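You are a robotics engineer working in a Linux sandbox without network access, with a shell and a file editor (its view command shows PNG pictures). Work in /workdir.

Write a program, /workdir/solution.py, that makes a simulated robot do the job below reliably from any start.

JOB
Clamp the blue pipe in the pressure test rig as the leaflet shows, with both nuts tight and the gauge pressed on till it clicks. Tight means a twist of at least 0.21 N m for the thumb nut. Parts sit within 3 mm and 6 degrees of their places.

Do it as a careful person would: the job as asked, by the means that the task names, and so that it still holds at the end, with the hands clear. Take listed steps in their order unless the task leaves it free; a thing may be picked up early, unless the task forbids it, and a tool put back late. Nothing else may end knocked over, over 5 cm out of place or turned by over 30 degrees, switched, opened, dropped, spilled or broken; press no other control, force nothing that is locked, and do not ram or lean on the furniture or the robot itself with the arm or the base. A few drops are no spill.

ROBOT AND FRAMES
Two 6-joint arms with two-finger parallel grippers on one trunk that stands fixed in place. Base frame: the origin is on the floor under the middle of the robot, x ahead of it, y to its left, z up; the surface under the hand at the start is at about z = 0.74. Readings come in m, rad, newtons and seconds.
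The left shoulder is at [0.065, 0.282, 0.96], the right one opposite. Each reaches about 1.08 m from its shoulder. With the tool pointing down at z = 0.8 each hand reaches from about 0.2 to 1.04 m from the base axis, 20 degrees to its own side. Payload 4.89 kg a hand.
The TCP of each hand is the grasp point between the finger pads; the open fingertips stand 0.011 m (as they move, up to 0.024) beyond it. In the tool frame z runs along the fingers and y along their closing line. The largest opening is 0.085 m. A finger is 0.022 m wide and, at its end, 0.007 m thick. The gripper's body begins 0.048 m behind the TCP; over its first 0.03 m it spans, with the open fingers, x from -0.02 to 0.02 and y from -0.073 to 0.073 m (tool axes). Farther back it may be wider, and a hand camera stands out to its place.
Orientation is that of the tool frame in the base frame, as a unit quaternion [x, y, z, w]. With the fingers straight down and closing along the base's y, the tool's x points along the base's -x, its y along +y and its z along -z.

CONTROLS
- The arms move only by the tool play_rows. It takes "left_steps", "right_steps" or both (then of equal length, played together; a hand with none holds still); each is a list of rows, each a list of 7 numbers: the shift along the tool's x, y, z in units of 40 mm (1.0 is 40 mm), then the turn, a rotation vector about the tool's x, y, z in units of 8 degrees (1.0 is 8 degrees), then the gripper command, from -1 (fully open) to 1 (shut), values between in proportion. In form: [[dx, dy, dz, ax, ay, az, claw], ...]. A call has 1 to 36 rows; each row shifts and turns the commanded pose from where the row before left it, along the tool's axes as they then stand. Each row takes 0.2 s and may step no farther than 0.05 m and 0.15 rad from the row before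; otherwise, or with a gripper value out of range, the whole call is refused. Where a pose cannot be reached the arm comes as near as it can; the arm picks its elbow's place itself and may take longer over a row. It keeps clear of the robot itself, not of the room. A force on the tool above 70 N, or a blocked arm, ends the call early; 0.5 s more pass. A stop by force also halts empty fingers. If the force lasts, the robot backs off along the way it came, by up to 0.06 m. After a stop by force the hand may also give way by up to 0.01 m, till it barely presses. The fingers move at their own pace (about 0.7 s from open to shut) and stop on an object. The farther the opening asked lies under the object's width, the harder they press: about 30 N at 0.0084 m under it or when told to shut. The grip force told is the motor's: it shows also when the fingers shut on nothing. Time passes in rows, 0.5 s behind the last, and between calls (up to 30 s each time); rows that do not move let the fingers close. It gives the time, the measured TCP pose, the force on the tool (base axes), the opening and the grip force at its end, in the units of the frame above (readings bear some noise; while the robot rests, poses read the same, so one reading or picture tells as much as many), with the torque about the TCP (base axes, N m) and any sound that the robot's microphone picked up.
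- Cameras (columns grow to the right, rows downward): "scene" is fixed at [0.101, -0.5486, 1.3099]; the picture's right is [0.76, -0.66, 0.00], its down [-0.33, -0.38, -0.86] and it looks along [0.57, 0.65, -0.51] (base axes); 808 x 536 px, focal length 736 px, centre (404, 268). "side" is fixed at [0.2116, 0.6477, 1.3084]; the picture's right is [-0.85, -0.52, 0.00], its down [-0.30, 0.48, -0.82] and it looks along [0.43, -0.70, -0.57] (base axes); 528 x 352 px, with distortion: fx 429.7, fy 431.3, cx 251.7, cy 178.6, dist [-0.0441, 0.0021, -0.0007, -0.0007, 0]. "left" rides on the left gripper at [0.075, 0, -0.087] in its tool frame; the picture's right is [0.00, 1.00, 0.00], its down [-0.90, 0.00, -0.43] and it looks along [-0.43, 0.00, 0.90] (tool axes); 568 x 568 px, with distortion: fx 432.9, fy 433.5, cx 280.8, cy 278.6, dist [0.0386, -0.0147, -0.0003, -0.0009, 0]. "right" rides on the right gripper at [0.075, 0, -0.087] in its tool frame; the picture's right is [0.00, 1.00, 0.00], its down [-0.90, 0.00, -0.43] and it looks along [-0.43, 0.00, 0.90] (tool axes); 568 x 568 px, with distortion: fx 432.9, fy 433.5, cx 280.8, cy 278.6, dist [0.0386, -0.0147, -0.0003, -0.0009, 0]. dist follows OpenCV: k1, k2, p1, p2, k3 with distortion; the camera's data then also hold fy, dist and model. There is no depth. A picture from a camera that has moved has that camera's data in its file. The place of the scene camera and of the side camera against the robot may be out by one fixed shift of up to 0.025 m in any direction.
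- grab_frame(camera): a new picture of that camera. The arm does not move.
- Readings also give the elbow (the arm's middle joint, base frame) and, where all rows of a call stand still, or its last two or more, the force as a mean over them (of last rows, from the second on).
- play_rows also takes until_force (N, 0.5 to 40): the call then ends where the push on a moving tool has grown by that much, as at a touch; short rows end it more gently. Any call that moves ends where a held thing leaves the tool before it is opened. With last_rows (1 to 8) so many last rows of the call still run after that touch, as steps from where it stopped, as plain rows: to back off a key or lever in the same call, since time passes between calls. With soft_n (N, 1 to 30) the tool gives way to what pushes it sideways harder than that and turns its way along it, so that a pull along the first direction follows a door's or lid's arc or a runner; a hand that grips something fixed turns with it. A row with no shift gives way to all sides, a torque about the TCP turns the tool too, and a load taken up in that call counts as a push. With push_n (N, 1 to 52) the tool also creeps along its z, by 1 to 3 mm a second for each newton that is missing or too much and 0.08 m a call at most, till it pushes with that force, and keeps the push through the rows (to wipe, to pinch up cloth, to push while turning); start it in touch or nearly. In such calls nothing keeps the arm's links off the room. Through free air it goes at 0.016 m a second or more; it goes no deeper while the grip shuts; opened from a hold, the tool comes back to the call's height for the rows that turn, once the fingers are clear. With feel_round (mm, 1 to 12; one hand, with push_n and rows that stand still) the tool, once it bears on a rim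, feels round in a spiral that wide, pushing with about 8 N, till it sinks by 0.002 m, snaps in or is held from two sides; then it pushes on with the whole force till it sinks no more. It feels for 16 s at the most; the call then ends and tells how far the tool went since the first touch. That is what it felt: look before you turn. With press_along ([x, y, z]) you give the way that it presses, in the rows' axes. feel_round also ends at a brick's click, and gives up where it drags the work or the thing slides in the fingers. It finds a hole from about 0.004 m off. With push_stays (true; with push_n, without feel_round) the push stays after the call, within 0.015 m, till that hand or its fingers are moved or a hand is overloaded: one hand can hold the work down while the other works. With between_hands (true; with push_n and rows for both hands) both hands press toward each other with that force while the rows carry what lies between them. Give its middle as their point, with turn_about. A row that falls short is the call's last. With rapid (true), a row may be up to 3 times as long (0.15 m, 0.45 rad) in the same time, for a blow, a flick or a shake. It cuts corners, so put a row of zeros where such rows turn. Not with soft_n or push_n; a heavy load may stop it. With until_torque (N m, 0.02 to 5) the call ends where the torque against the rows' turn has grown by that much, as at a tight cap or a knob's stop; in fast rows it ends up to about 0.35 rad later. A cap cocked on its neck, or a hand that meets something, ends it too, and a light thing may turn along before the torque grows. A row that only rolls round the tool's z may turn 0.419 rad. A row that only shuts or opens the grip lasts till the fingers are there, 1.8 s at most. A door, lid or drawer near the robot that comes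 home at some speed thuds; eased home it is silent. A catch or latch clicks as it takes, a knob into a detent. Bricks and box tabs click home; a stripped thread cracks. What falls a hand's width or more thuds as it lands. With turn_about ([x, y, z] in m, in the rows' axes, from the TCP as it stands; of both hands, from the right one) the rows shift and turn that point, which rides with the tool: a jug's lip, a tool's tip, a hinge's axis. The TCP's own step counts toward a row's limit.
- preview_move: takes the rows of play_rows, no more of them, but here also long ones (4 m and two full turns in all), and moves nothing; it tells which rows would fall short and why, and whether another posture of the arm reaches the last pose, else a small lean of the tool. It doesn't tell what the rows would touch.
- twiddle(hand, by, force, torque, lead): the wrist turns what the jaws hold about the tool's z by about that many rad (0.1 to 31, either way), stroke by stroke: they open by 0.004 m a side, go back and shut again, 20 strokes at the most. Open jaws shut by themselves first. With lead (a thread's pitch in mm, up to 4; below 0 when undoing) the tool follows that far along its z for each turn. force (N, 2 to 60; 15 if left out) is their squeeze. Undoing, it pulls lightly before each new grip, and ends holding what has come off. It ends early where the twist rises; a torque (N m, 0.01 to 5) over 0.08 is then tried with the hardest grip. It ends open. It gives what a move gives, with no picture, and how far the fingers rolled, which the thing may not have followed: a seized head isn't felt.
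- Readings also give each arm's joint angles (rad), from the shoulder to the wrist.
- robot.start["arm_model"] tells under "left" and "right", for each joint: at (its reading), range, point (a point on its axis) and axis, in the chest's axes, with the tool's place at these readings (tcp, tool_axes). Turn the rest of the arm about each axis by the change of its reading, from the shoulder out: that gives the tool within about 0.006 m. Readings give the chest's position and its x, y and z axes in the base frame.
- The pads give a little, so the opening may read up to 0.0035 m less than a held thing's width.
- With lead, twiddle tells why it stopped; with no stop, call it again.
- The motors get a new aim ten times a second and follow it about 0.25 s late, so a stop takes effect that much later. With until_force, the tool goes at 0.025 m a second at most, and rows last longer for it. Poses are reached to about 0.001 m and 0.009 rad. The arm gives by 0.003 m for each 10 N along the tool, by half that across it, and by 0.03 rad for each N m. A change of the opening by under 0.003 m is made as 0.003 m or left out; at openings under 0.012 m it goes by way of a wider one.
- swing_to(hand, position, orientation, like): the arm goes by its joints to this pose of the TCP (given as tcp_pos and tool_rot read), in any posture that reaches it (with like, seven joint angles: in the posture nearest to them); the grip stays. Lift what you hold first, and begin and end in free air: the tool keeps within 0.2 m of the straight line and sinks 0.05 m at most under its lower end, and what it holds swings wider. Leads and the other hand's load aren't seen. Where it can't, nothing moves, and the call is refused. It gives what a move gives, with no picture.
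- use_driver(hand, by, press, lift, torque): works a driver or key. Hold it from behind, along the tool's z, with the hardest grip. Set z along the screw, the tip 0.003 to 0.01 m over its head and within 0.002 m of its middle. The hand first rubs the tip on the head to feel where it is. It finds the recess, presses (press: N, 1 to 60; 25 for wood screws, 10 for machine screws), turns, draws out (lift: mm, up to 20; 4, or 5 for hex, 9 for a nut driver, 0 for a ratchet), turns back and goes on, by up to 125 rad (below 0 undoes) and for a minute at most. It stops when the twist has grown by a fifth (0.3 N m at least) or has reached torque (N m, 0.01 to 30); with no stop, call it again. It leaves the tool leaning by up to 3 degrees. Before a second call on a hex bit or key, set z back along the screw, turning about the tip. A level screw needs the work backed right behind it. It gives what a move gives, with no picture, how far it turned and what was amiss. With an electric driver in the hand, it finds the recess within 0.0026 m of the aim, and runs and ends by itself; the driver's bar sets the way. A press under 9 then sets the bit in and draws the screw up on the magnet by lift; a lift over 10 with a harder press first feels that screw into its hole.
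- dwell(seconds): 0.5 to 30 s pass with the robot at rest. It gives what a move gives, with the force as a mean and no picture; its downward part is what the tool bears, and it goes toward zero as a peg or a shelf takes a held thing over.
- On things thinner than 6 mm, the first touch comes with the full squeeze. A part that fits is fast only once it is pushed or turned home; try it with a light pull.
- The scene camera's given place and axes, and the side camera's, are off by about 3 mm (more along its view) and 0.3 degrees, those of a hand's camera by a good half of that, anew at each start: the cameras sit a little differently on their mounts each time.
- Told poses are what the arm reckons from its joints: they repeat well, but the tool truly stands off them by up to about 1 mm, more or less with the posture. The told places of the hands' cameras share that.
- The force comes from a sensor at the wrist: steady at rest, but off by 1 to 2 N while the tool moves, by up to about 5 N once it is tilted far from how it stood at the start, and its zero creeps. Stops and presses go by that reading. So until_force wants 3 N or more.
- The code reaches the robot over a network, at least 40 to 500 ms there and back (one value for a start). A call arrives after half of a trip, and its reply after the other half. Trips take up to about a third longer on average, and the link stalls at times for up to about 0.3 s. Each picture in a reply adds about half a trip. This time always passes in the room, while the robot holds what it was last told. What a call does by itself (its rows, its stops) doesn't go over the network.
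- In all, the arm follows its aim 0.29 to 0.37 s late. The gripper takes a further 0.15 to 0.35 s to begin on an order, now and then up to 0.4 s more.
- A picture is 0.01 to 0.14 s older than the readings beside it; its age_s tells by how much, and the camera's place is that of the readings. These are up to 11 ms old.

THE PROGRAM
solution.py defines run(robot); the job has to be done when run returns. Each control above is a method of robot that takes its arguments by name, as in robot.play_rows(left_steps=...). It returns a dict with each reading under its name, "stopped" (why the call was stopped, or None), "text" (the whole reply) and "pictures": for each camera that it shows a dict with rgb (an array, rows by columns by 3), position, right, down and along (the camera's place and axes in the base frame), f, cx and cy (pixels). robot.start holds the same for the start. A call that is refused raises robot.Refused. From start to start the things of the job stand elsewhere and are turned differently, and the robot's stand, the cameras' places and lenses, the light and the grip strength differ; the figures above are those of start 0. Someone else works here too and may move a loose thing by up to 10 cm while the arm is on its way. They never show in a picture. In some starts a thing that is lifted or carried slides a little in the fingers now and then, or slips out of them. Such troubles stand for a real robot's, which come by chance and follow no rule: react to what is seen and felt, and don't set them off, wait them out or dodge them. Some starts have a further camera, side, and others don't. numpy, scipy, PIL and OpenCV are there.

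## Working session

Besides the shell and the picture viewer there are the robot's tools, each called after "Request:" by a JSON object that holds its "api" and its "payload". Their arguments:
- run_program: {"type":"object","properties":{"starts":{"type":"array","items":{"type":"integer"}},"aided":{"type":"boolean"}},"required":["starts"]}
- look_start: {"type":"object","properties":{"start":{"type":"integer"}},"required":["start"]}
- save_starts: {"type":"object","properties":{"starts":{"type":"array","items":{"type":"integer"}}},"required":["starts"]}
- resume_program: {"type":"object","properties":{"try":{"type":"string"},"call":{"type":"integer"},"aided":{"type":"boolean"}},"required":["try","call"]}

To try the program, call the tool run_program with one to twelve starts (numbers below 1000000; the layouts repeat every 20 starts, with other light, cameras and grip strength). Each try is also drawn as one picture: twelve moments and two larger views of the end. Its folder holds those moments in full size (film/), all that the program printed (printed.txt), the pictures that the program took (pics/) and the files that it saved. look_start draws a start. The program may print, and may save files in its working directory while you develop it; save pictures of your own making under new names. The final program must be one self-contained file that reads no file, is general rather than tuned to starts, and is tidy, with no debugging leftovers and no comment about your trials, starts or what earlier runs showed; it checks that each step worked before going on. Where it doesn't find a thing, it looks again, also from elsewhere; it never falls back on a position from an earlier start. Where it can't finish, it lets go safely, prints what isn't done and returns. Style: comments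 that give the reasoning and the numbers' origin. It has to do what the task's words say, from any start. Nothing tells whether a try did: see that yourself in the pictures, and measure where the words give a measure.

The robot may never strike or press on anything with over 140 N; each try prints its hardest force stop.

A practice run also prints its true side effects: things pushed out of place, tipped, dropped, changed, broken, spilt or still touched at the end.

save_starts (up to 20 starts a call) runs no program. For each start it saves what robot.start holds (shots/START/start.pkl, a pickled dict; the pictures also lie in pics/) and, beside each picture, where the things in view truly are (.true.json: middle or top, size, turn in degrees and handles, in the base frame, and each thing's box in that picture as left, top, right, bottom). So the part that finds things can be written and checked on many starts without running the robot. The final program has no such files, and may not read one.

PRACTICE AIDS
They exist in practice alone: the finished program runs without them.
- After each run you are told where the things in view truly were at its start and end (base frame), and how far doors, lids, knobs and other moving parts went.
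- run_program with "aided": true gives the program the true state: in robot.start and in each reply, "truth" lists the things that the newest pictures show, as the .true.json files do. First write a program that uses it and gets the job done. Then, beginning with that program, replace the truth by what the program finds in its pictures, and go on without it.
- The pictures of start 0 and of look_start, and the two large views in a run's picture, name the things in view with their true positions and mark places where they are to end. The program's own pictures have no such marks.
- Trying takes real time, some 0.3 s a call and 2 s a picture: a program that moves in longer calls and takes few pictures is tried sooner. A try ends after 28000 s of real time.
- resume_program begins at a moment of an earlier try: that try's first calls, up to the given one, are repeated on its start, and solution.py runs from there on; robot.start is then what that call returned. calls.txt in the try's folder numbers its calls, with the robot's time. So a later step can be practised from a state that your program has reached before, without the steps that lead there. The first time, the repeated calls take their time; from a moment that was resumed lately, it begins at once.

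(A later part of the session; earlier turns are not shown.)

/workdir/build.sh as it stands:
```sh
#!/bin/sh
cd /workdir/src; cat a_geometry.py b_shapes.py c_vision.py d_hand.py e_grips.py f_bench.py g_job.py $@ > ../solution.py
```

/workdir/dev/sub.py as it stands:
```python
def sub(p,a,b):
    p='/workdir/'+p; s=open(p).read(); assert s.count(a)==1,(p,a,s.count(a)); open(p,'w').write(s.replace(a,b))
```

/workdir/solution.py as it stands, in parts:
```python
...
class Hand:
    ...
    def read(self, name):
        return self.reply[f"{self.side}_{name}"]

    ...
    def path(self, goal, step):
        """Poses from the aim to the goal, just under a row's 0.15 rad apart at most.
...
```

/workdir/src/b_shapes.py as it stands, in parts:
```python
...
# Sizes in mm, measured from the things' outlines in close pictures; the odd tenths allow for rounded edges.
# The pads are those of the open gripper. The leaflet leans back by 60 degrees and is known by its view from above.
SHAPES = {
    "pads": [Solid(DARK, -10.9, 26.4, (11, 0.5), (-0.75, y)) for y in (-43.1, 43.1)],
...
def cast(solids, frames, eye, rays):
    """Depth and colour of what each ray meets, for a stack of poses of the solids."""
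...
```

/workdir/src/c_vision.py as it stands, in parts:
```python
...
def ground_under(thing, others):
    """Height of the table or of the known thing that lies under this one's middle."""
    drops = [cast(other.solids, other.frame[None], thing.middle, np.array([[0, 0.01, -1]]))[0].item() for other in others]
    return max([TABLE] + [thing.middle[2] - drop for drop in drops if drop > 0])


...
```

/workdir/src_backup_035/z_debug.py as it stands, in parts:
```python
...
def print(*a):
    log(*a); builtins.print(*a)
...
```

```bash
cd /workdir && python3 - <<'E'
import sys; sys.path.insert(0,'dev')
from sub import sub
sub('src/c_vision.py','''    drops = [cast(other.solids, other.frame[None], thing.middle, np.array([[0, 0.01, -1]]))[0].item() for other in others]
''','''    down = np.array([[0, 0.01, -1]])  # a cylinder can't be met by a ray exactly along its axis
    drops = [cast(other.solids, other.frame[None], thing.middle, down)[0].item() for other in others]
''')
sub('src/b_shapes.py','''# The pads are those of the open gripper. The leaflet leans back by 60 degrees and is known by its view from above.
''','''# The pads are the open gripper's. The leaflet, at 60 degrees to the table, is known by its plan of the finished rig.
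''')
E
./build.sh && python3 -c "import solution" && awk 'length>120{print NR": "$0}' solution.py; wc -l solution.py; python3 - <<'E'
import ast,builtins
src=open('/workdir/solution.py').read(); t=ast.parse(src)
names={n.id for n in ast.walk(t) if isinstance(n,ast.Name) and isinstance(n.ctx,ast.Load)}|{n.attr for n in ast.walk(t) if isinstance(n,ast.Attribute)}
defs={n.name for n in ast.walk(t) if isinstance(n,(ast.FunctionDef,ast.ClassDef))}|{n.id for n in ast.walk(t) if isinstance(n,ast.Name) and isinstance(n.ctx,ast.Store)}|{a.asname or a.name for n in ast.walk(t) if isinstance(n,(ast.Import,ast.ImportFrom)) for a in n.names}
args={a.arg for n in ast.walk(t) if isinstance(n,ast.arguments) for a in n.args}
print('unused',defs-names)
print('undefined',{n.id for n in ast.walk(t) if isinstance(n,ast.Name)}-defs-args-set(dir(builtins)))
E
```

```text
1474 solution.py
unused {'run', '_'}
undefined {'options', 'mishap', 'arguments', 'trouble', 'refusal'}
```

Request:
{"api": "run_program", "payload": {"starts": [60,61,62,63,64,65,66,67,68,69]}}

```text
start 60: the program ran to its end; ended at 344 s after 224 calls; force stops 0; side effects: none; picture: runs/036_start60/film.png
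truly, at the start (base frame, m): pipe test base middle [0.544, 0.098, 0.83], turned 160.0 degrees; seal ring middle [0.486, 0.263, 0.745], turned 151.0 degrees; water pipe middle [0.695, 0.104, 0.795], turned -138.0 degrees; end plug middle [0.688, 0.241, 0.766], turned -34.0 degrees; clamp bar middle [0.721, -0.089, 0.746], turned 105.0 degrees; thumb nut middle [0.417, -0.093, 0.747], turned 143.0 degrees; thumb nut middle [0.638, -0.109, 0.747], turned 129.0 degrees; pressure gauge middle [0.768, -0.223, 0.765], turned 143.0 degrees; gauge holder middle [0.66, -0.26, 0.751], turned -90.0 degrees; leaflet middle [0.914, 0.06, 0.873], turned -91.0 degrees; pellet jar middle [0.95, 0.45, 0.787], turned -89.0 degrees
truly, at the end (base frame, m): pipe test base middle [0.539, 0.094, 0.83], turned 155.0 degrees; seal ring middle [0.539, 0.094, 0.763], turned 135.0 degrees; water pipe middle [0.54, 0.094, 0.823], turned -155.0 degrees; end plug middle [0.54, 0.094, 0.89], turned -56.0 degrees; clamp bar middle [0.539, 0.094, 0.894], turned -25.0 degrees; thumb nut middle [0.497, 0.113, 0.915], turned 147.0 degrees; thumb nut middle [0.582, 0.074, 0.915], turned 150.0 degrees; pressure gauge middle [0.768, -0.223, 0.765], turned 143.0 degrees
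Stopped: the nut 2 lies where no hand can take it. Not done: fit the nut 2, tighten the nuts, press the gauge on.

start 61: the program ran to its end; ended at 1012 s after 380 calls; force stops 0; side effects: none; picture: runs/036_start61/film.png
truly, at the start (base frame, m): pipe test base middle [0.667, 0.104, 0.83], turned -163.0 degrees; seal ring middle [0.918, 0.224, 0.745], turned -131.0 degrees; water pipe middle [0.646, -0.111, 0.795], turned -4.0 degrees; end plug middle [0.856, 0.027, 0.766], turned 98.0 degrees; clamp bar middle [0.767, -0.101, 0.746], turned 103.0 degrees; thumb nut middle [0.839, -0.155, 0.747], turned 160.0 degrees; thumb nut middle [0.909, -0.07, 0.747], turned -72.0 degrees; pressure gauge middle [0.718, -0.236, 0.765], turned -157.0 degrees; gauge holder middle [0.86, -0.36, 0.751], turned -90.0 degrees
truly, at the end (base frame, m): pipe test base middle [0.667, 0.104, 0.83], turned -162.0 degrees; seal ring middle [0.667, 0.104, 0.763], turned -108.0 degrees; water pipe middle [0.667, 0.104, 0.823], turned 18.0 degrees; end plug middle [0.667, 0.104, 0.89], turned 102.0 degrees; clamp bar middle [0.666, 0.104, 0.894], turned 18.0 degrees; thumb nut middle [0.622, 0.089, 0.907], turned -164.0 degrees; thumb nut middle [0.712, 0.118, 0.907], turned -81.0 degrees; pressure gauge middle [0.667, 0.105, 0.925], turned -125.0 degrees
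Trying again: the plug is not where it was.
The pipe is clamped, both nuts are tight and the gauge has clicked on.

start 62: the program ran to its end; ended at 1080 s after 437 calls; force stops 0; side effects: none; picture: runs/036_start62/film.png
truly, at the start (base frame, m): pipe test base middle [0.356, -0.051, 0.83], turned -111.0 degrees; seal ring middle [0.459, 0.386, 0.745], turned -108.0 degrees; water pipe middle [0.525, 0.291, 0.795], turned 38.0 degrees; end plug middle [0.585, 0.094, 0.766], turned -134.0 degrees; clamp bar middle [0.695, -0.11, 0.746], turned 110.0 degrees; thumb nut middle [0.586, 0.166, 0.747], turned -105.0 degrees; thumb nut middle [0.589, -0.279, 0.747], turned 28.0 degrees; pressure gauge middle [0.555, -0.028, 0.765], turned 82.0 degrees; leaflet middle [0.835, 0.197, 0.873], turned -85.0 degrees; gauge holder middle [0.61, -0.21, 0.751], turned -90.0 degrees
truly, at the end (base frame, m): pipe test base middle [0.356, -0.051, 0.83], turned -111.0 degrees; seal ring middle [0.356, -0.051, 0.763], turned 137.0 degrees; water pipe middle [0.355, -0.051, 0.823], turned -9.0 degrees; end plug middle [0.355, -0.051, 0.89], turned -163.0 degrees; clamp bar middle [0.356, -0.051, 0.894], turned -110.0 degrees; thumb nut middle [0.372, -0.007, 0.907], turned -111.0 degrees; thumb nut middle [0.339, -0.095, 0.907], turned -81.0 degrees; pressure gauge middle [0.355, -0.051, 0.925], turned 95.0 degrees
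The pipe fell out of the fingers.
Trying again: the pipe has slipped.
The nut 2 fell out of the fingers.
Trying again: the nut has slipped.
The pipe is clamped, both nuts are tight and the gauge has clicked on.

start 63: the program ran to its end; ended at 869 s after 342 calls; force stops 0; side effects: none; picture: runs/036_start63/film.png
truly, at the start (base frame, m): pipe test base middle [0.627, -0.067, 0.83], turned -155.0 degrees; seal ring middle [0.714, 0.206, 0.745], turned -12.0 degrees; water pipe middle [0.514, 0.137, 0.795], turned 59.0 degrees; end plug middle [0.712, 0.356, 0.766], turned 28.0 degrees; clamp bar middle [0.419, -0.077, 0.746], turned 56.0 degrees; thumb nut middle [0.731, -0.268, 0.747], turned -147.0 degrees; thumb nut middle [0.617, -0.375, 0.747], turned 110.0 degrees; pressure gauge middle [0.637, -0.189, 0.765], turned 1.0 degrees; gauge holder middle [0.66, -0.31, 0.751], turned -90.0 degrees; leaflet middle [0.876, 0.052, 0.873], turned -94.0 degrees
truly, at the end (base frame, m): pipe test base middle [0.627, -0.067, 0.83], turned -156.0 degrees; seal ring middle [0.627, -0.067, 0.763], turned 14.0 degrees; water pipe middle [0.627, -0.067, 0.823], turned 62.0 degrees; end plug middle [0.627, -0.067, 0.89], turned -9.0 degrees; clamp bar middle [0.627, -0.068, 0.894], turned -156.0 degrees; thumb nut middle [0.584, -0.087, 0.907], turned -140.0 degrees; thumb nut middle [0.67, -0.048, 0.907], turned 75.0 degrees; pressure gauge middle [0.627, -0.067, 0.925], turned 11.0 degrees; gauge holder middle [0.66, -0.31, 0.751], turned -90.0 degrees
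The pipe is clamped, both nuts are tight and the gauge has clicked on.

start 64: the program ran to its end; ended at 939 s after 360 calls; force stops 0; side effects: none; picture: runs/036_start64/film.png
truly, at the start (base frame, m): pipe test base middle [0.631, 0.023, 0.83], turned 103.0 degrees; seal ring middle [0.661, 0.34, 0.745], turned -122.0 degrees; water pipe middle [0.605, 0.226, 0.795], turned 76.0 degrees; end plug middle [0.427, 0.235, 0.766], turned -83.0 degrees; clamp bar middle [0.52, -0.321, 0.746], turned 139.0 degrees; thumb nut middle [0.545, -0.097, 0.747], turned 66.0 degrees; thumb nut middle [0.764, -0.408, 0.747], turned -67.0 degrees; pressure gauge middle [0.668, -0.179, 0.765], turned -18.0 degrees; gauge holder middle [0.66, -0.31, 0.751], turned -90.0 degrees; leaflet middle [0.891, 0.012, 0.873], turned -90.0 degrees
truly, at the end (base frame, m): pipe test base middle [0.631, 0.023, 0.83], turned 103.0 degrees; seal ring middle [0.631, 0.023, 0.763], turned 153.0 degrees; water pipe middle [0.631, 0.023, 0.823], turned 39.0 degrees; end plug middle [0.631, 0.023, 0.89], turned -91.0 degrees; clamp bar middle [0.631, 0.023, 0.894], turned -77.0 degrees; thumb nut middle [0.62, 0.069, 0.907], turned 26.0 degrees; thumb nut middle [0.641, -0.022, 0.907], turned -27.0 degrees; pressure gauge middle [0.631, 0.023, 0.925], turned 11.0 degrees; gauge holder middle [0.66, -0.31, 0.751], turned -90.0 degrees
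The plug fell out of the fingers.
Trying again: the plug has slipped.
The pipe is clamped, both nuts are tight and the gauge has clicked on.

start 65: the program ran to its end; ended at 831 s after 315 calls; force stops 0; side effects: none; picture: runs/036_start65/film.png
truly, at the start (base frame, m): pipe test base middle [0.488, 0.1, 0.83], turned -76.0 degrees; seal ring middle [0.456, 0.297, 0.745], turned 6.0 degrees; water pipe middle [0.657, 0.257, 0.795], turned 153.0 degrees; end plug middle [0.712, 0.415, 0.766], turned -78.0 degrees; clamp bar middle [0.467, -0.033, 0.746], turned -10.0 degrees; thumb nut middle [0.594, 0.0, 0.747], turned 60.0 degrees; thumb nut middle [0.674, 0.016, 0.747], turned -171.0 degrees; pressure gauge middle [0.498, -0.187, 0.765], turned 145.0 degrees; gauge holder middle [0.61, -0.26, 0.751], turned -90.0 degrees; pellet jar middle [0.9, 0.45, 0.787], turned -89.0 degrees; leaflet middle [0.841, 0.054, 0.873], turned -94.0 degrees; retain box middle [0.88, 0.61, 0.777], turned -96.0 degrees
truly, at the end (base frame, m): pipe test base middle [0.488, 0.1, 0.83], turned -76.0 degrees; seal ring middle [0.488, 0.101, 0.763], turned -57.0 degrees; water pipe middle [0.488, 0.1, 0.823], turned 120.0 degrees; end plug middle [0.488, 0.1, 0.89], turned -114.0 degrees; clamp bar middle [0.489, 0.1, 0.894], turned -77.0 degrees; thumb nut middle [0.477, 0.146, 0.907], turned 57.0 degrees; thumb nut middle [0.499, 0.054, 0.907], turned 135.0 degrees; pressure gauge middle [0.488, 0.1, 0.925], turned 162.0 degrees
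The pipe is clamped, both nuts are tight and the gauge has clicked on.

start 66: the program ran to its end; ended at 985 s after 378 calls; force stops 0; side effects: none; picture: runs/036_start66/film.png
truly, at the start (base frame, m): pipe test base middle [0.492, -0.36, 0.83], turned 104.0 degrees; seal ring middle [0.609, 0.181, 0.745], turned 48.0 degrees; water pipe middle [0.585, 0.075, 0.795], turned -95.0 degrees; end plug middle [0.712, 0.098, 0.766], turned 87.0 degrees; clamp bar middle [0.689, -0.195, 0.746], turned -91.0 degrees; thumb nut middle [0.74, -0.093, 0.747], turned 172.0 degrees; thumb nut middle [0.772, -0.159, 0.747], turned -93.0 degrees; pressure gauge middle [0.571, -0.18, 0.765], turned -111.0 degrees; gauge holder middle [0.71, -0.36, 0.751], turned -90.0 degrees; leaflet middle [0.947, -0.052, 0.873], turned -88.0 degrees
truly, at the end (base frame, m): pipe test base middle [0.492, -0.36, 0.83], turned 104.0 degrees; seal ring middle [0.492, -0.361, 0.763], turned -55.0 degrees; water pipe middle [0.492, -0.361, 0.823], turned -149.0 degrees; end plug middle [0.492, -0.361, 0.89], turned 40.0 degrees; clamp bar middle [0.491, -0.36, 0.894], turned 103.0 degrees; thumb nut middle [0.481, -0.315, 0.907], turned 99.0 degrees; thumb nut middle [0.503, -0.406, 0.907], turned -127.0 degrees; pressure gauge middle [0.492, -0.361, 0.925], turned -139.0 degrees
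The pipe is clamped, both nuts are tight and the gauge has clicked on.

start 67: the program ran to its end; ended at 989 s after 343 calls; force stops 0; side effects: none; picture: runs/036_start67/film.png
truly, at the start (base frame, m): pipe test base middle [0.401, 0.049, 0.83], turned -164.0 degrees; seal ring middle [0.524, 0.269, 0.745], turned -50.0 degrees; water pipe middle [0.614, 0.201, 0.795], turned -74.0 degrees; end plug middle [0.569, 0.018, 0.766], turned 112.0 degrees; clamp bar middle [0.549, -0.134, 0.746], turned -63.0 degrees; thumb nut middle [0.523, 0.168, 0.747], turned 16.0 degrees; thumb nut middle [0.6, 0.126, 0.747], turned 62.0 degrees; pressure gauge middle [0.354, -0.071, 0.765], turned 124.0 degrees; gauge holder middle [0.61, -0.26, 0.751], turned -90.0 degrees; pellet jar middle [0.9, 0.45, 0.787], turned -89.0 degrees; leaflet middle [0.849, -0.013, 0.873], turned -87.0 degrees; retain box middle [0.88, 0.61, 0.777], turned -96.0 degrees
truly, at the end (base frame, m): pipe test base middle [0.401, 0.05, 0.83], turned -163.0 degrees; seal ring middle [0.4, 0.05, 0.763], turned -27.0 degrees; water pipe middle [0.401, 0.05, 0.823], turned -83.0 degrees; end plug middle [0.4, 0.05, 0.89], turned 100.0 degrees; clamp bar middle [0.401, 0.05, 0.894], turned 16.0 degrees; thumb nut middle [0.356, 0.037, 0.907], turned -75.0 degrees; thumb nut middle [0.446, 0.063, 0.907], turned 93.0 degrees; pressure gauge middle [0.4, 0.05, 0.925], turned 142.0 degrees
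The gauge fell out of the fingers.
Trying again: the gauge has slipped.
The pipe is clamped, both nuts are tight and the gauge has clicked on.

start 68: the program ran to its end; ended at 362 s after 193 calls; force stops 0; side effects: rig seal on the floor; picture: runs/036_start68/film.png
truly, at the start (base frame, m): pipe test base middle [0.683, 0.124, 0.83], turned -99.0 degrees; seal ring middle [0.634, 0.259, 0.745], turned -152.0 degrees; water pipe middle [0.443, -0.009, 0.795], turned -99.0 degrees; end plug middle [0.575, 0.116, 0.766], turned -82.0 degrees; clamp bar middle [0.542, -0.017, 0.746], turned 102.0 degrees; thumb nut middle [0.436, -0.091, 0.747], turned 53.0 degrees; thumb nut middle [0.607, -0.168, 0.747], turned -120.0 degrees; pressure gauge middle [0.743, -0.193, 0.765], turned -144.0 degrees; gauge holder middle [0.66, -0.26, 0.751], turned -90.0 degrees
truly, at the end (base frame, m): pipe test base middle [0.683, 0.124, 0.83], turned -99.0 degrees; seal ring middle [-0.013, 0.561, 0.005], turned -148.0 degrees; water pipe middle [0.443, -0.009, 0.795], turned -99.0 degrees; end plug middle [0.575, 0.116, 0.766], turned -82.0 degrees; clamp bar middle [0.542, -0.017, 0.746], turned 102.0 degrees; thumb nut middle [0.436, -0.091, 0.747], turned 53.0 degrees; thumb nut middle [0.607, -0.168, 0.747], turned -120.0 degrees; pressure gauge middle [0.743, -0.193, 0.765], turned -144.0 degrees
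Trying again: the ring doesn't go on.
Stopped: the ring is nowhere to be seen. Not done: fit the ring, fit the pipe, fit the plug, fit the bar, fit the nut 1, fit the nut 2, tighten the nuts, press the gauge on.

start 69: the program ran to its end; ended at 1019 s after 364 calls; force stops 0; side effects: none; picture: runs/036_start69/film.png
truly, at the start (base frame, m): pipe test base middle [0.461, -0.138, 0.83], turned 125.0 degrees; seal ring middle [0.522, 0.07, 0.745], turned -95.0 degrees; water pipe middle [0.662, 0.2, 0.795], turned -121.0 degrees; end plug middle [0.609, -0.057, 0.766], turned -23.0 degrees; clamp bar middle [0.595, -0.239, 0.746], turned -82.0 degrees; thumb nut middle [0.44, -0.379, 0.747], turned -179.0 degrees; thumb nut middle [0.58, -0.126, 0.747], turned 179.0 degrees; pressure gauge middle [0.71, -0.45, 0.765], turned 63.0 degrees; gauge holder middle [0.61, -0.41, 0.751], turned -90.0 degrees; leaflet middle [0.834, -0.123, 0.873], turned -82.0 degrees
truly, at the end (base frame, m): pipe test base middle [0.46, -0.138, 0.83], turned 125.0 degrees; seal ring middle [0.461, -0.137, 0.763], turned 166.0 degrees; water pipe middle [0.46, -0.137, 0.823], turned -154.0 degrees; end plug middle [0.46, -0.137, 0.89], turned -41.0 degrees; clamp bar middle [0.46, -0.138, 0.894], turned -56.0 degrees; thumb nut middle [0.487, -0.176, 0.907], turned -156.0 degrees; thumb nut middle [0.433, -0.099, 0.907], turned 108.0 degrees; pressure gauge middle [0.46, -0.137, 0.925], turned 104.0 degrees; gauge holder middle [0.61, -0.41, 0.751], turned -90.0 degrees
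The pipe is clamped, both nuts are tight and the gauge has clicked on.
```

```bash
cd /workdir && ./build.sh z_debug.py && python3 -c "import solution"
```

```text
(no output)
```

Request:
{"api": "run_program", "payload": {"starts": [60,68], "aided": true}}

```text
start 60: the program ran to its end; ended at 957 s after 393 calls; force stops 0; side effects: none; picture: runs/037_start60/film.png
truly, at the start (base frame, m): pipe test base middle [0.544, 0.098, 0.83], turned 160.0 degrees; seal ring middle [0.486, 0.263, 0.745], turned 151.0 degrees; water pipe middle [0.695, 0.104, 0.795], turned -138.0 degrees; end plug middle [0.688, 0.241, 0.766], turned -34.0 degrees; clamp bar middle [0.721, -0.089, 0.746], turned 105.0 degrees; thumb nut middle [0.417, -0.093, 0.747], turned 143.0 degrees; thumb nut middle [0.638, -0.109, 0.747], turned 129.0 degrees; pressure gauge middle [0.768, -0.223, 0.765], turned 143.0 degrees; gauge holder middle [0.66, -0.26, 0.751], turned -90.0 degrees; leaflet middle [0.914, 0.06, 0.873], turned -91.0 degrees; pellet jar middle [0.95, 0.45, 0.787], turned -89.0 degrees
truly, at the end (base frame, m): pipe test base middle [0.544, 0.098, 0.83], turned 160.0 degrees; seal ring middle [0.544, 0.098, 0.763], turned 138.0 degrees; water pipe middle [0.545, 0.097, 0.823], turned -40.0 degrees; end plug middle [0.544, 0.098, 0.89], turned -48.0 degrees; clamp bar middle [0.544, 0.097, 0.894], turned -20.0 degrees; thumb nut middle [0.5, 0.114, 0.907], turned 102.0 degrees; thumb nut middle [0.588, 0.081, 0.907], turned 127.0 degrees; pressure gauge middle [0.544, 0.098, 0.925], turned 177.0 degrees
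The pipe fell out of the fingers.
Trying again: the pipe has slipped.
PLAN pipe left direct False thing tilt 89 hand [0.6037 0.1889 0.7732] yaw -43 tilt 36.0 pitch -36 opening 0.069 room 0.020 bonus 0.012
The pipe is clamped, both nuts are tight and the gauge has clicked on.
turns 1:34.0 2:38.4! 1:1.8! 1:2.6! 2:0.6! 1:0.2! 2:0.0! cpu 24

start 68: the program ran to its end; ended at 933 s after 355 calls; force stops 0; side effects: none; picture: runs/037_start68/film.png
truly, at the start (base frame, m): pipe test base middle [0.683, 0.124, 0.83], turned -99.0 degrees; seal ring middle [0.634, 0.259, 0.745], turned -152.0 degrees; water pipe middle [0.443, -0.009, 0.795], turned -99.0 degrees; end plug middle [0.575, 0.116, 0.766], turned -82.0 degrees; clamp bar middle [0.542, -0.017, 0.746], turned 102.0 degrees; thumb nut middle [0.436, -0.091, 0.747], turned 53.0 degrees; thumb nut middle [0.607, -0.168, 0.747], turned -120.0 degrees; pressure gauge middle [0.743, -0.193, 0.765], turned -144.0 degrees; gauge holder middle [0.66, -0.26, 0.751], turned -90.0 degrees
truly, at the end (base frame, m): pipe test base middle [0.683, 0.124, 0.83], turned -98.0 degrees; seal ring middle [0.682, 0.123, 0.763], turned 98.0 degrees; water pipe middle [0.682, 0.124, 0.823], turned -121.0 degrees; end plug middle [0.682, 0.123, 0.89], turned -74.0 degrees; clamp bar middle [0.682, 0.124, 0.894], turned 81.0 degrees; thumb nut middle [0.69, 0.17, 0.907], turned 31.0 degrees; thumb nut middle [0.676, 0.077, 0.907], turned -73.0 degrees; pressure gauge middle [0.682, 0.123, 0.925], turned -113.0 degrees
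Trying again: the bar is not where it was.
The pipe is clamped, both nuts are tight and the gauge has clicked on.
turns 1:34.0 2:38.4! 1:1.8! 1:0.8! 2:0.0! cpu 23
```

```bash
cd /workdir && ls runs/036_start68 runs/036_start68/pics | head -60; sed -n 40,130p runs/036_start68/calls.txt | tr '\n' ';' | cut -c1-2500; cat runs/036_start68/pics/$(ls runs/036_start68/pics | grep json | sed -n 20p) | head -c 900
```

```text
runs/036_start68:
calls.txt
film
film.png
pics
printed.txt
solution.py

runs/036_start68/pics:
000_left.json
000_left.png
000_right.json
000_right.png
000_scene.json
000_scene.png
000_side.json
000_side.png
003_left.json
003_left.png
006_left.json
006_left.png
008_left.json
008_left.png
009_left.json
009_left.png
013_right.json
013_right.png
015_right.json
015_right.png
018_right.json
018_right.png
019_right.json
019_right.png
022_right.json
022_right.png
024_right.json
024_right.png
027_right.json
027_right.png
029_right.json
029_right.png
032_right.json
032_right.png
034_right.json
034_right.png
037_right.json
037_right.png
041_left.json
041_left.png
043_left.json
043_left.png
046_left.json
046_left.png
048_left.json
048_left.png
051_left.json
051_left.png
056_left.json
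056_left.png
059_left.json
40 78.5 s play_rows;41 78.7 s grab_frame;42 80.5 s play_rows;43 83.4 s play_rows;44 85.3 s play_rows;45 85.5 s grab_frame;46 86.7 s play_rows;47 88.4 s play_rows;48 88.5 s grab_frame;49 90.1 s play_rows;50 91.1 s play_rows;51 93.6 s play_rows;52 96.9 s play_rows;53 97.1 s grab_frame;54 98.5 s play_rows;55 105.0 s play_rows;56 105.1 s grab_frame;57 106.3 s play_rows;58 107.4 s play_rows;59 108.4 s play_rows;60 109.9 s play_rows;61 111.6 s play_rows;62 113.0 s play_rows;63 114.1 s play_rows;64 115.5 s play_rows;65 115.6 s grab_frame;66 124.8 s play_rows;67 126.3 s play_rows;68 127.7 s play_rows;69 129.1 s play_rows;70 130.2 s play_rows;71 131.6 s play_rows;72 133.8 s play_rows;73 135.1 s play_rows;74 135.2 s grab_frame;75 136.7 s play_rows;76 143.1 s play_rows;77 143.3 s grab_frame;78 144.5 s play_rows;79 145.5 s play_rows;80 146.6 s play_rows;81 148.1 s play_rows;82 149.8 s play_rows;83 151.3 s play_rows;84 152.3 s play_rows;85 153.7 s play_rows;86 153.8 s grab_frame;87 163.5 s play_rows;88 165.0 s play_rows;89 166.5 s play_rows;90 167.9 s play_rows;91 169.0 s play_rows;92 170.4 s play_rows;93 172.7 s play_rows;94 174.0 s play_rows;95 174.1 s grab_frame;96 175.6 s play_rows;97 182.0 s play_rows;98 182.2 s grab_frame;99 183.4 s play_rows;100 184.4 s play_rows;101 185.5 s play_rows;102 186.9 s play_rows;103 188.3 s play_rows;104 189.8 s play_rows;105 190.9 s play_rows;106 192.3 s play_rows;107 192.4 s grab_frame;108 199.2 s play_rows;109 200.6 s play_rows;110 202.0 s play_rows;111 203.5 s play_rows;112 204.5 s play_rows;113 206.0 s play_rows;114 207.0 s play_rows;115 209.2 s play_rows;116 212.7 s play_rows;117 215.0 s play_rows;118 215.2 s grab_frame;119 216.6 s play_rows;120 218.2 s play_rows;121 219.9 s play_rows;122 221.6 s play_rows;123 223.2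 s play_rows;124 224.3 s play_rows;125 226.6 s play_rows;126 229.0 s play_rows;127 229.1 s grab_frame;128 230.5 s play_rows;129 232.2 s play_rows;130 233.8 s play_rows;
{"position": [0.7224, 0.1864, 1.0872], "right": [0.8382, -0.5453, -0.0041], "down": [-0.4916, -0.7589, 0.4272], "along": [-0.2361, -0.356, -0.9042], "f": 432.9, "cx": 280.8, "cy": 278.6, "fy": 433.5, "dist": [0.0386, -0.0147, -0.0003, -0.0009, 0], "model": "radial", "age_s": 0.026}
```

View /workdir/runs/036_start68/film.png

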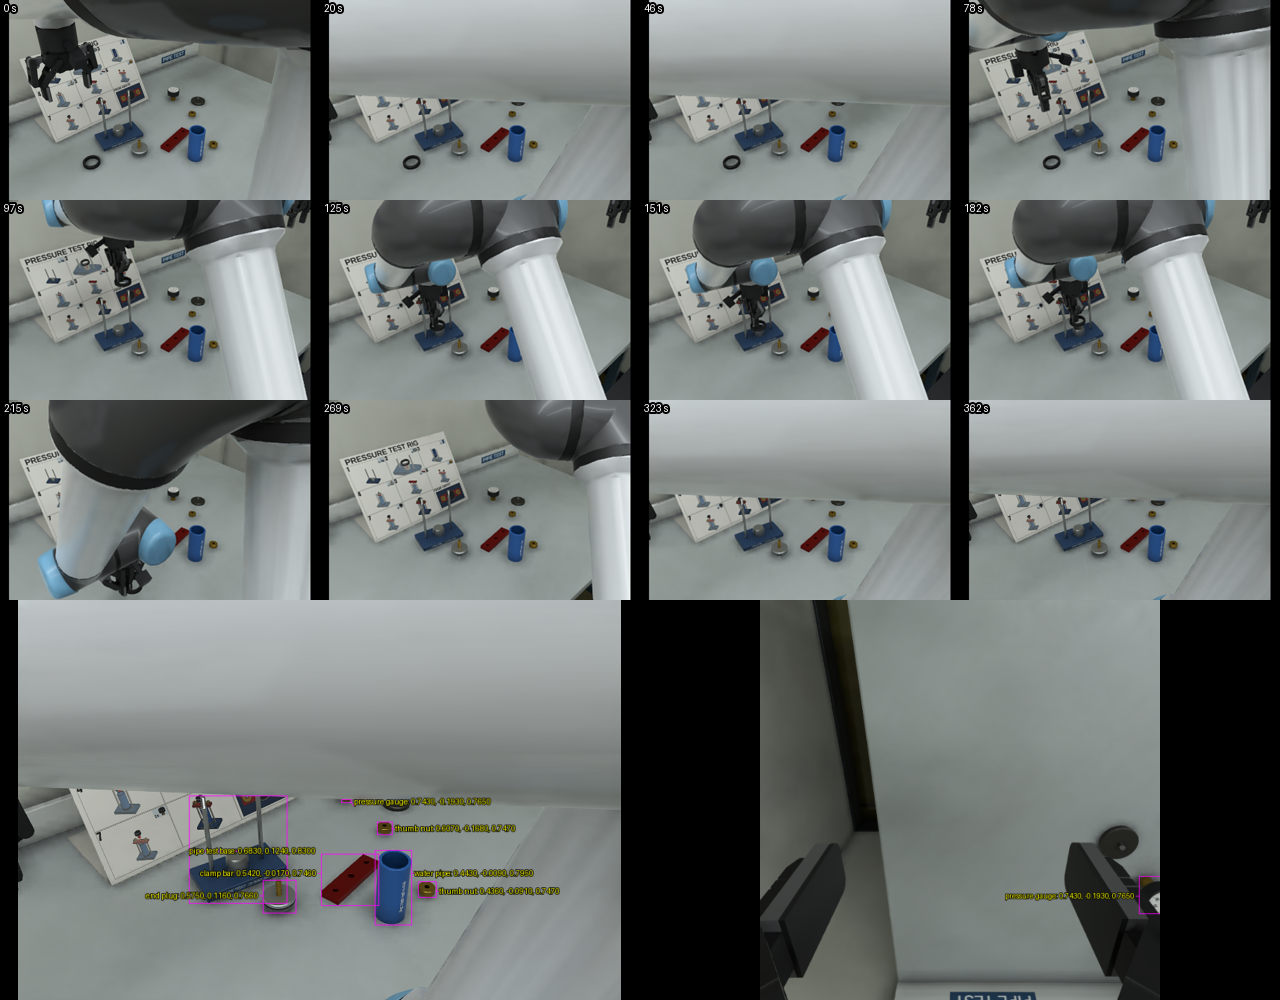

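```bash
cd /workdir; ls; wc -l src/*.py; cat src/g_job.py
```

```text
build.sh
dev
old
pics
runs
shots
solution.py
src
src_backup_035
start0
tmp
   88 src/a_geometry.py
  167 src/b_shapes.py
  377 src/c_vision.py
  207 src/d_hand.py
  106 src/e_grips.py
  166 src/f_bench.py
  363 src/g_job.py
   86 src/z_debug.py
   24 src/z_drop.py
   11 src/z_exp.py
    2 src/z_late.py
    4 src/z_ringonly.py
   15 src/z_state.py
   18 src/z_torque.py
 1634 total


# Parts that centre on the part before them, which has a millimetre of play itself, rather than on the rig.
HOSTS = {"plug": "pipe", "gauge": "plug"}
NUTS = {"nut 1": RODS[0], "nut 2": RODS[1]}
LEAD = 1.25  # mm a turn of the M8 rods
NUT_HOME = 160  # mm: the top of the bar
SNUG = 0.07  # N m: well over the thread's friction
# N m, round by round. 0.3 is about the most that the pads pass on; if they keep slipping, less is asked,
# but always more than the job's 0.21.
TIGHT = (0.3, 0.3, 0.28, 0.25, 0.25, 0.23)


class Job(Bench):
    def __init__(self, robot):
        super().__init__(robot)
        self.failed = []  # hands and poses in which a grip has come to nothing

    def seat(self, name, foot=None):
        """A part's pose in the rig, or over it with its foot at another height (mm)."""
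        x, y = self.fitted[HOSTS[name]].frame[:2, 3] if name in HOSTS else (NUTS.get(name, 0) * MM, 0)
        return self.things["base"].frame @ pose((x, y, (foot or PARTS[kind_of(name)].seated) * MM))

    def plan(self, name):
        """A hand, a grip, and whether they bring the part to the rig; if not, they stand it up or hand it over."""
        thing, points = self.things[name], self.points(name)
        seat, back = self.seat(name)[:3, 3], self.back

        def ranked(hands, grips, allowed):
            scored = []
            for grip, hand in product(grips, hands):
                frame = grip.thing.frame @ grip.skew @ grip.hold
                failures = sum(by is hand and np.allclose(frame, other, atol=0.2) and apart(frame, other) < 0.03
                               for by, other in self.failed)
                if failures <= allowed and max(frame[0, 3], hand.wrist(frame)[0, 0]) < back:
                    ease = 0.1 * min(self.reach(hand, seat), 0.05) + 0.003 * (hand is self.active)
                    scored.append((merit(hand, frame, grip, points) + ease, hand, grip))
            return [entry[1:] for entry in sorted(scored, key=lambda entry: -entry[0]) if entry[0] > -np.inf]

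        # A grip that has failed is tried again only when there is no other.
        for allowed in range(len(self.failed) + 1):
            direct = ranked([hand for hand in self.hands if self.reach(hand, seat) > 0], upright_grips(thing), allowed)
            if direct:
                return *direct[0], True
            choices = ranked(self.hands, [*upright_grips(thing), *slanted_grips(thing)], allowed)
            if name == "ring" and thing.skin[:, 2].max() > TABLE + 0.025:
                choices = ranked(self.hands, wall_grips(thing), allowed) + choices
            for lying, (hand, grip) in product((False, True), choices):
                if resting(hand, grip, lying, points) is not None:
                    return hand, grip, False
        raise GiveUp(f"the {name} lies where no hand can take it")

    def pick(self, hand, name, grip):
        """Take a part, making sure from just over it, and with the fingers round it, that it hasn't been moved."""
        def grasp(back=0.0):
            return self.things[name].frame @ grip.skew @ grip.hold @ pose((0, 0, back))

        def check(limit):
            before, view, thing = grasp(), hand.look(), self.things[name]
            if thing.kind == "nut" and is_level(thing):
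                seen = either_way_up(thing, [view], self.others(name))[0]
                if seen.frame[2, 2] * thing.frame[2, 2] < 0:
                    self.things[name] = seen
                    raise Mishap(f"{name} lies the other way up")
            if not self.confirm(name, view) or np.linalg.norm((grasp() - before)[:3, 3]) > limit:
                raise Mishap(f"the {name} is not where it was")

        self.use(hand)
        self.things[name] = grip.thing
        self.failed.append((hand, grasp()))  # till it has worked
        hand.grip(grip.opening)
        # The fingertips, up to 25 mm beyond the TCP, halt another 25 mm short of the part.
        standoff = carry(np.linalg.inv(grasp()), grip.thing.skin)[:, 2].max() + 0.05
        self.travel(hand, grasp(standoff))
        check(0.008)
        hand.go(hand.within_reach(grasp(standoff - 0.012)))
        hand.take_bearings()
        if not hand.move(grasp(), step=0.005, until_force=5):
            raise Mishap(f"the fingers met something on their way round the {name}")
        check(0.004)
        if abs(hand.grip(grip.asked) - grip.width) > PAD_GIVE:
            hand.grip(grip.opening)
            raise Mishap(f"the fingers did not shut on the {name}")
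        self.failed.pop()
        # The pads centre the part and square it; along them it stays as it was seen.
        frame = np.linalg.inv(grip.hold)
        frame[[0, 2], 3] = (np.linalg.inv(hand.measured()) @ self.things[name].frame @ grip.skew)[[0, 2], 3]
        hand.load, hand.load_width = self.things.pop(name).at(frame), grip.width
        hand.go(shifted(hand.aim, (0, 0, 0.02)))

    def follow_load(self, hand, view):
        """Whether the load shows in the fingers. If it has clearly slid, its new pose there is taken over."""
        held, others = hand.held(view.frame), self.others()
        found, score = in_fingers(held, view, others)
        slide = np.linalg.norm(found.skin - held.skin, axis=1).max()
        if slide > 1.5 * MM and score > max(SURE, judge(held, [view], others) + 0.15):
            hand.load = found.at(np.linalg.inv(view.frame) @ found.frame)
        return score > FAINT

    def check_load(self, hand):
        """A picture that shows the load in the fingers."""
        view = hand.look()
        if not self.follow_load(hand, view):
            raise Mishap(f"the {hand.load.kind} has slipped")
        return view

    def release(self, hand, name, opening, frame):
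        """Open the fingers, taking the part to be at this pose till a look says otherwise."""
        load, hand.load = hand.load, None
        self.things[name] = load.at(frame)
        hand.grip(opening)
        if name == "ring":  # rubber can cling to a finger and come up with it
            hand.go(shifted(hand.aim, (0, 0, 0.03)), step=0.01)
            if hand.grip(0) > PAD_GIVE:
                del self.things[name]
                hand.load = load

    def set_down(self, hand, name, grip):
        """Put the load on a free spot of the table, upright if the grip allows."""
        points = self.points()
        for rest in (resting(hand, grip, lying, points) for lying in (False, True)):
            if rest is not None:
                self.travel(hand, shifted(rest @ grip.hold, (0, 0, 0.04)))
                self.follow_load(hand, hand.look())
                # A part that has swung in the fingers is made level again, if the hand has room for that.
                level = shifted(rest @ np.linalg.inv(hand.load.frame), (0, 0, 0.015))
                if merit(hand, level, grip, points) > -np.inf:
                    hand.go(level)
                hand.move(at_height(hand.aim, TABLE + 0.015), step=0.003, until_force=4)
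                return self.release(hand, name, grip.opening, rest)

    def unload(self, hand, name, grip):
        """Leave the hand empty, whatever has happened."""
        for attempt in range(4):
            if not hand.load:
                return
            with suppress(Mishap):
                hand.grip(grip.asked)
                if not hand.holds():
                    print(f"The {name} fell out of the fingers.")
                    below, seat = pose((*hand.held(hand.aim).middle[:2], TABLE)), self.seat(name)
                    self.things[name], hand.load = hand.load.at(seat if apart(below, seat) < 0.01 else below), None
                elif attempt < 2:
                    self.set_down(hand, name, grip)
                else:  # it can't be carried anywhere: lower it on to whatever is under it
                    hand.move(at_height(hand.aim, TABLE), step=0.005, until_force=5)
                    self.release(hand, name, WIDEST, hand.held(hand.aim).frame)
        hand.load = None

    def sight_rig(self, view, name):
        """Measure the rig anew from right over it, so that the arm's own small errors cancel."""
        held = [view.hand.held(view.frame)] if view.hand.load else []
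        others = self.others("base") + held
        base = fit(self.things["base"], [view], others, freedom((2, 2, 0), (0, 0, 2)), (8, 4, 3))
        if quality(base, view, others) < FAINT:
            raise Mishap("the rig is not where it was")
        self.things["base"] = base
        if name in HOSTS:
            host, others = self.fitted[HOSTS[name]], self.others(HOSTS[name]) + held
            host = fit(host.at(base.frame @ host.frame), [view], others, freedom((0.3, 0.3, 0)), (3, 3))
            self.fitted[HOSTS[name]] = host.at(np.linalg.inv(base.frame) @ host.frame)

    def lower(self, hand, goal, force):
        """Go down to a pose till the push rises, giving way to side forces. Tells how far over it the hand stays."""
        zero = hand.force()
        for attempt in range(8):
            before = hand.measured()[2, 3]
            arrived = hand.move(at_height(hand.aim, goal[2, 3] - 0.006), step=0.002, until_force=force)
            now = hand.measured()[2, 3]
            if arrived or now - goal[2, 3] < 1.5 * MM or (attempt and before - now < 0.4 * MM):
                break
            # The arm gives 0.15 mm for each newton across the tool; a little more than that frees the part.
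            side = (hand.force() - zero) * (1, 1, 0)
            hand.move(shifted(hand.aim, np.clip(0.2 * MM * side, -MM, MM)))
        return hand.measured()[2, 3] - goal[2, 3]

    def put_on(self, hand, name, grip):
        """Bring the load down on to its seat and let it go."""
        part = PARTS[kind_of(name)]

        def tool(foot, turn):
            return self.seat(name, foot) @ pose(yaw=turn) @ np.linalg.inv(hand.load.frame)

        rods = self.things["base"].skin
        rods = rods[rods[:, 2] > TABLE + 0.05]
        # Rubber can cling to the inner finger; that has to go in far enough for the spigot to strip it off.
        opening = 0.04 if name == "ring" else grip.width + 0.014

        def ease(turn):
            frame = tool(part.released, turn)
            roll = abs(hand.roll(frame))
            return min(hand.clearance(frame, opening, rods), 0.008) - 0.001 * roll - (roll > MOST_ROLL)

        turn = max((0, np.pi) if name == "bar" else np.radians(np.arange(0, 360, 5)), key=ease)
        # A part that is caught stands a good 10 mm high; only the ring goes on by no more than 4 mm.
        slack = min(6, (part.entry - part.released) / 2) * MM
        for _ in range(3):
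            # 25 mm over the rods and 30 mm on, the load hides neither the rig nor the seat from the camera.
            self.travel(hand, tool(205, turn) @ pose((0.03, 0, 0)))
            self.sight_rig(self.check_load(hand), name)
            hand.go(hand.within_reach(tool(205, turn)))
            if part.entry < 170:
                hand.go(tool(part.entry + 22, turn), step=0.005, until_force=10)
            self.check_load(hand)
            hand.settle(tool(part.entry + 5, turn))
            left = self.lower(hand, tool(part.released, turn), part.push)
            if left > slack:
                self.check_load(hand)
                hand.move(hand.aim, rest=3, push_n=10, feel_round=3)
                left = self.lower(hand, tool(part.released, turn), part.push)
            if left < -4 * MM and grip.thing.kind == "nut":
                raise Mishap(f"{name} slides down the rod, so it is upside down")
            if left < slack:
                self.release(hand, name, opening, self.seat(name) @ pose(yaw=turn))
            if not hand.load:
                return
        raise Mishap(f"the {name} doesn't go on")

    def free_ring(self):
        """Help down a ring that has caught on the spigot. The hand works on the diagonals, where it passes the rods."""
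        hand = self.hand_for(self.seat("ring")[:3, 3])

        def touch(height, opening, turn, force):
            goal = self.seat("ring", height) @ pose((0, 0, fingertip(opening)), np.radians(turn))
            goal = min(goal, goal @ pose(yaw=np.pi), key=lambda frame: abs(hand.roll(frame)))
            self.travel(hand, at_height(goal, RIG_TOP + 0.05))
            hand.grip(opening)
            hand.settle(at_height(goal, TABLE + 0.09))
            hand.move(at_height(hand.aim, goal[2, 3] - 0.004), step=0.003, until_force=force)

        # First centre it from inside: opened to 23 mm on the spigot's top, the fingertips' corners just span that.
        for turn in (40, -40):
            touch(PARTS["ring"].entry, 0, turn, 4)
            hand.move(shifted(hand.aim, (0, 0, 1.5 * MM)))
            hand.grip(0.023)
            hand.grip(0)
        # Then push it flat: at 46 mm the fingertips stand on the middle of its wall.
        for turn in (40, -40):
            touch(PARTS["pipe"].seated, 0.046, turn, 10)
        self.things["ring"] = Thing("ring", self.seat("ring"))

    def handle(self, name):
        """One go at a part: on to the rig if it can be, else back on the table."""
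        hand, grip, direct = self.plan(name)
        try:
            self.pick(hand, name, grip)
            if direct:
                self.put_on(hand, name, grip)
        finally:
            self.unload(hand, name, grip)

    def sits(self, name):
        """Look for a part and tell whether it is in its place. From then on it counts as part of the rig."""
        if self.fitted.pop(name, None):
            self.things[name] = Thing(kind_of(name), self.seat(name))
        if not self.locate(name):
            raise GiveUp(f"the {name} is nowhere to be seen")
        offset = np.linalg.inv(self.seat(name)) @ self.things[name].frame
        turn = abs(wrap(yaw_of(offset), np.pi)) if name == "bar" else 0
        # The job's 3 mm and 6 degrees, with one more millimetre for what a look can be off by.
        if np.linalg.norm(offset[:3, 3]) < 0.004 and max(tilt_of(offset), turn) < np.radians(6):
            self.fitted[name] = self.things.pop(name).at(np.linalg.inv(self.things["base"].frame) @ self.seat(name))
        return name in self.fitted

    def fit_part(self, name):
        """Bring a part into the rig. Standing it up may take two goes, and handing it over one more."""
        for _ in range(6):
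            if self.sits(name):
                return
            if name == "ring" and apart(self.things[name].frame @ pose((0, 0, 5 * MM)), self.seat(name)) < 0.008:
                self.free_ring()
            else:
                self.handle(name)
        raise GiveUp(f"the {name} could not be brought into place")

    def turn_nut(self, name, most, torque):
        """Screw a nut down by up to `most` rad. Gives the angle and whether the torque was reached."""
        nut = self.fitted[name]
        hand = self.hand_for(self.seat(name)[:3, 3])
        self.sight_rig(self.look_down(hand, self.seat(name)[:3, 3]), name)
        hand.grip(0.045)
        goal = hand.facing(self.seat(name, nut.frame[2, 3] / MM + PARTS["nut"].grip)[:3, 3])
        hand.settle(shifted(goal, (0, 0, 0.02)))
        hand.go(at_height(hand.aim, goal[2, 3]), step=0.005, until_force=5)
        turned, reached = 0, False
        while not reached and turned < most - 0.5:
            angle, reached = hand.twiddle(by=min(most - turned, 31), force=15, torque=torque, lead=LEAD)
            turned += max(angle, 0.5 * (not reached))
        nut.frame[2, 3] = max(NUT_HOME * MM, nut.frame[2, 3] - turned / (2 * np.pi) * LEAD * MM)
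        return turned, reached

    def tighten_nuts(self):
        """Run both nuts down, then tighten them by turns, so that the bar stays level."""
        # The 7 mm of thread over the bar take 35 rad, and up to a turn more till the thread catches.
        self.turn_nut("nut 1", 34, SNUG)
        for name, most in [("nut 2", 55), ("nut 1", 21)]:
            if not self.turn_nut(name, most, SNUG)[1]:
                raise GiveUp(f"{name} doesn't come down on the bar")
        for torque in TIGHT:
            results = [self.turn_nut(name, 6, torque) for name in NUTS]
            if all(reached and turned < 1 for turned, reached in results):
                return
        raise GiveUp("the nuts don't come tight")

    def fit_gauge(self):
        """Set the gauge on the nipple and push it with the fingertips, 2 mm (some 7 N) at a time, till it clicks."""
        def clicked():
            return any("snap" in hand.heard for hand in self.hands)

        self.fit_part("gauge")
        opening = 0.036  # the fingertips then bear on the rim
        hand = self.hand_for(self.seat("gauge")[:3, 3])
        top = hand.facing(self.seat("gauge")[:3, 3] + (0, 0, SHAPES["gauge"][-1].high + fingertip(opening)))
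        self.travel(hand, shifted(top, (0, 0, 0.025)))
        hand.grip(opening)
        zero = hand.force()[2]
        hand.move(shifted(top, (0, 0, -0.006)), step=0.002, until_force=5)
        for _ in range(12):
            # No push fit needs more than 30 N.
            if clicked() or hand.read("force")[2] - zero > 38:
                break
            hand.move(shifted(hand.aim, (0, 0, -0.002)), rest=2)
        hand.go(shifted(top, (0, 0, 0.03)))
        if not clicked():
            raise Mishap("the gauge did not click")
        if not self.sits("gauge"):
            raise GiveUp("the gauge has clicked but doesn't sit in its place")

    def steps(self):
        """The leaflet's steps, in its order."""
        yield "find the parts", self.survey
        for name in ["ring", "pipe", "plug", "bar", "nut 1", "nut 2"]:
            yield f"fit the {name}", partial(self.fit_part, name)
        yield "tighten the nuts", self.tighten_nuts
        yield "press the gauge on", self.fit_gauge

    def persist(self, step):
        """Carry a step through its mishaps. After each, the rig may have been pushed, so it gets a look first."""
        for attempt in range(10):
            try:
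                if attempt and "base" in self.things and not self.locate("base"):
                    raise GiveUp("the rig is nowhere to be seen")
                return step()
            except Mishap as mishap:
                print(f"Trying again: {mishap}.")
        raise GiveUp("ten tries went wrong")


def run(robot):
    job = Job(robot)
    steps = list(job.steps())
    try:
        while steps:
            job.persist(steps[0][1])
            steps.pop(0)
        print("The pipe is clamped, both nuts are tight and the gauge has clicked on.")
    except Exception as trouble:  # whatever it was, the hand has put its load down by now
        print(f"Stopped: {trouble}. Not done: {', '.join(title for title, _ in steps)}.")
    for hand in job.hands:
        try:
            job.park(hand)
        except Mishap as mishap:
            print(f"Not parked: {mishap}.")
```

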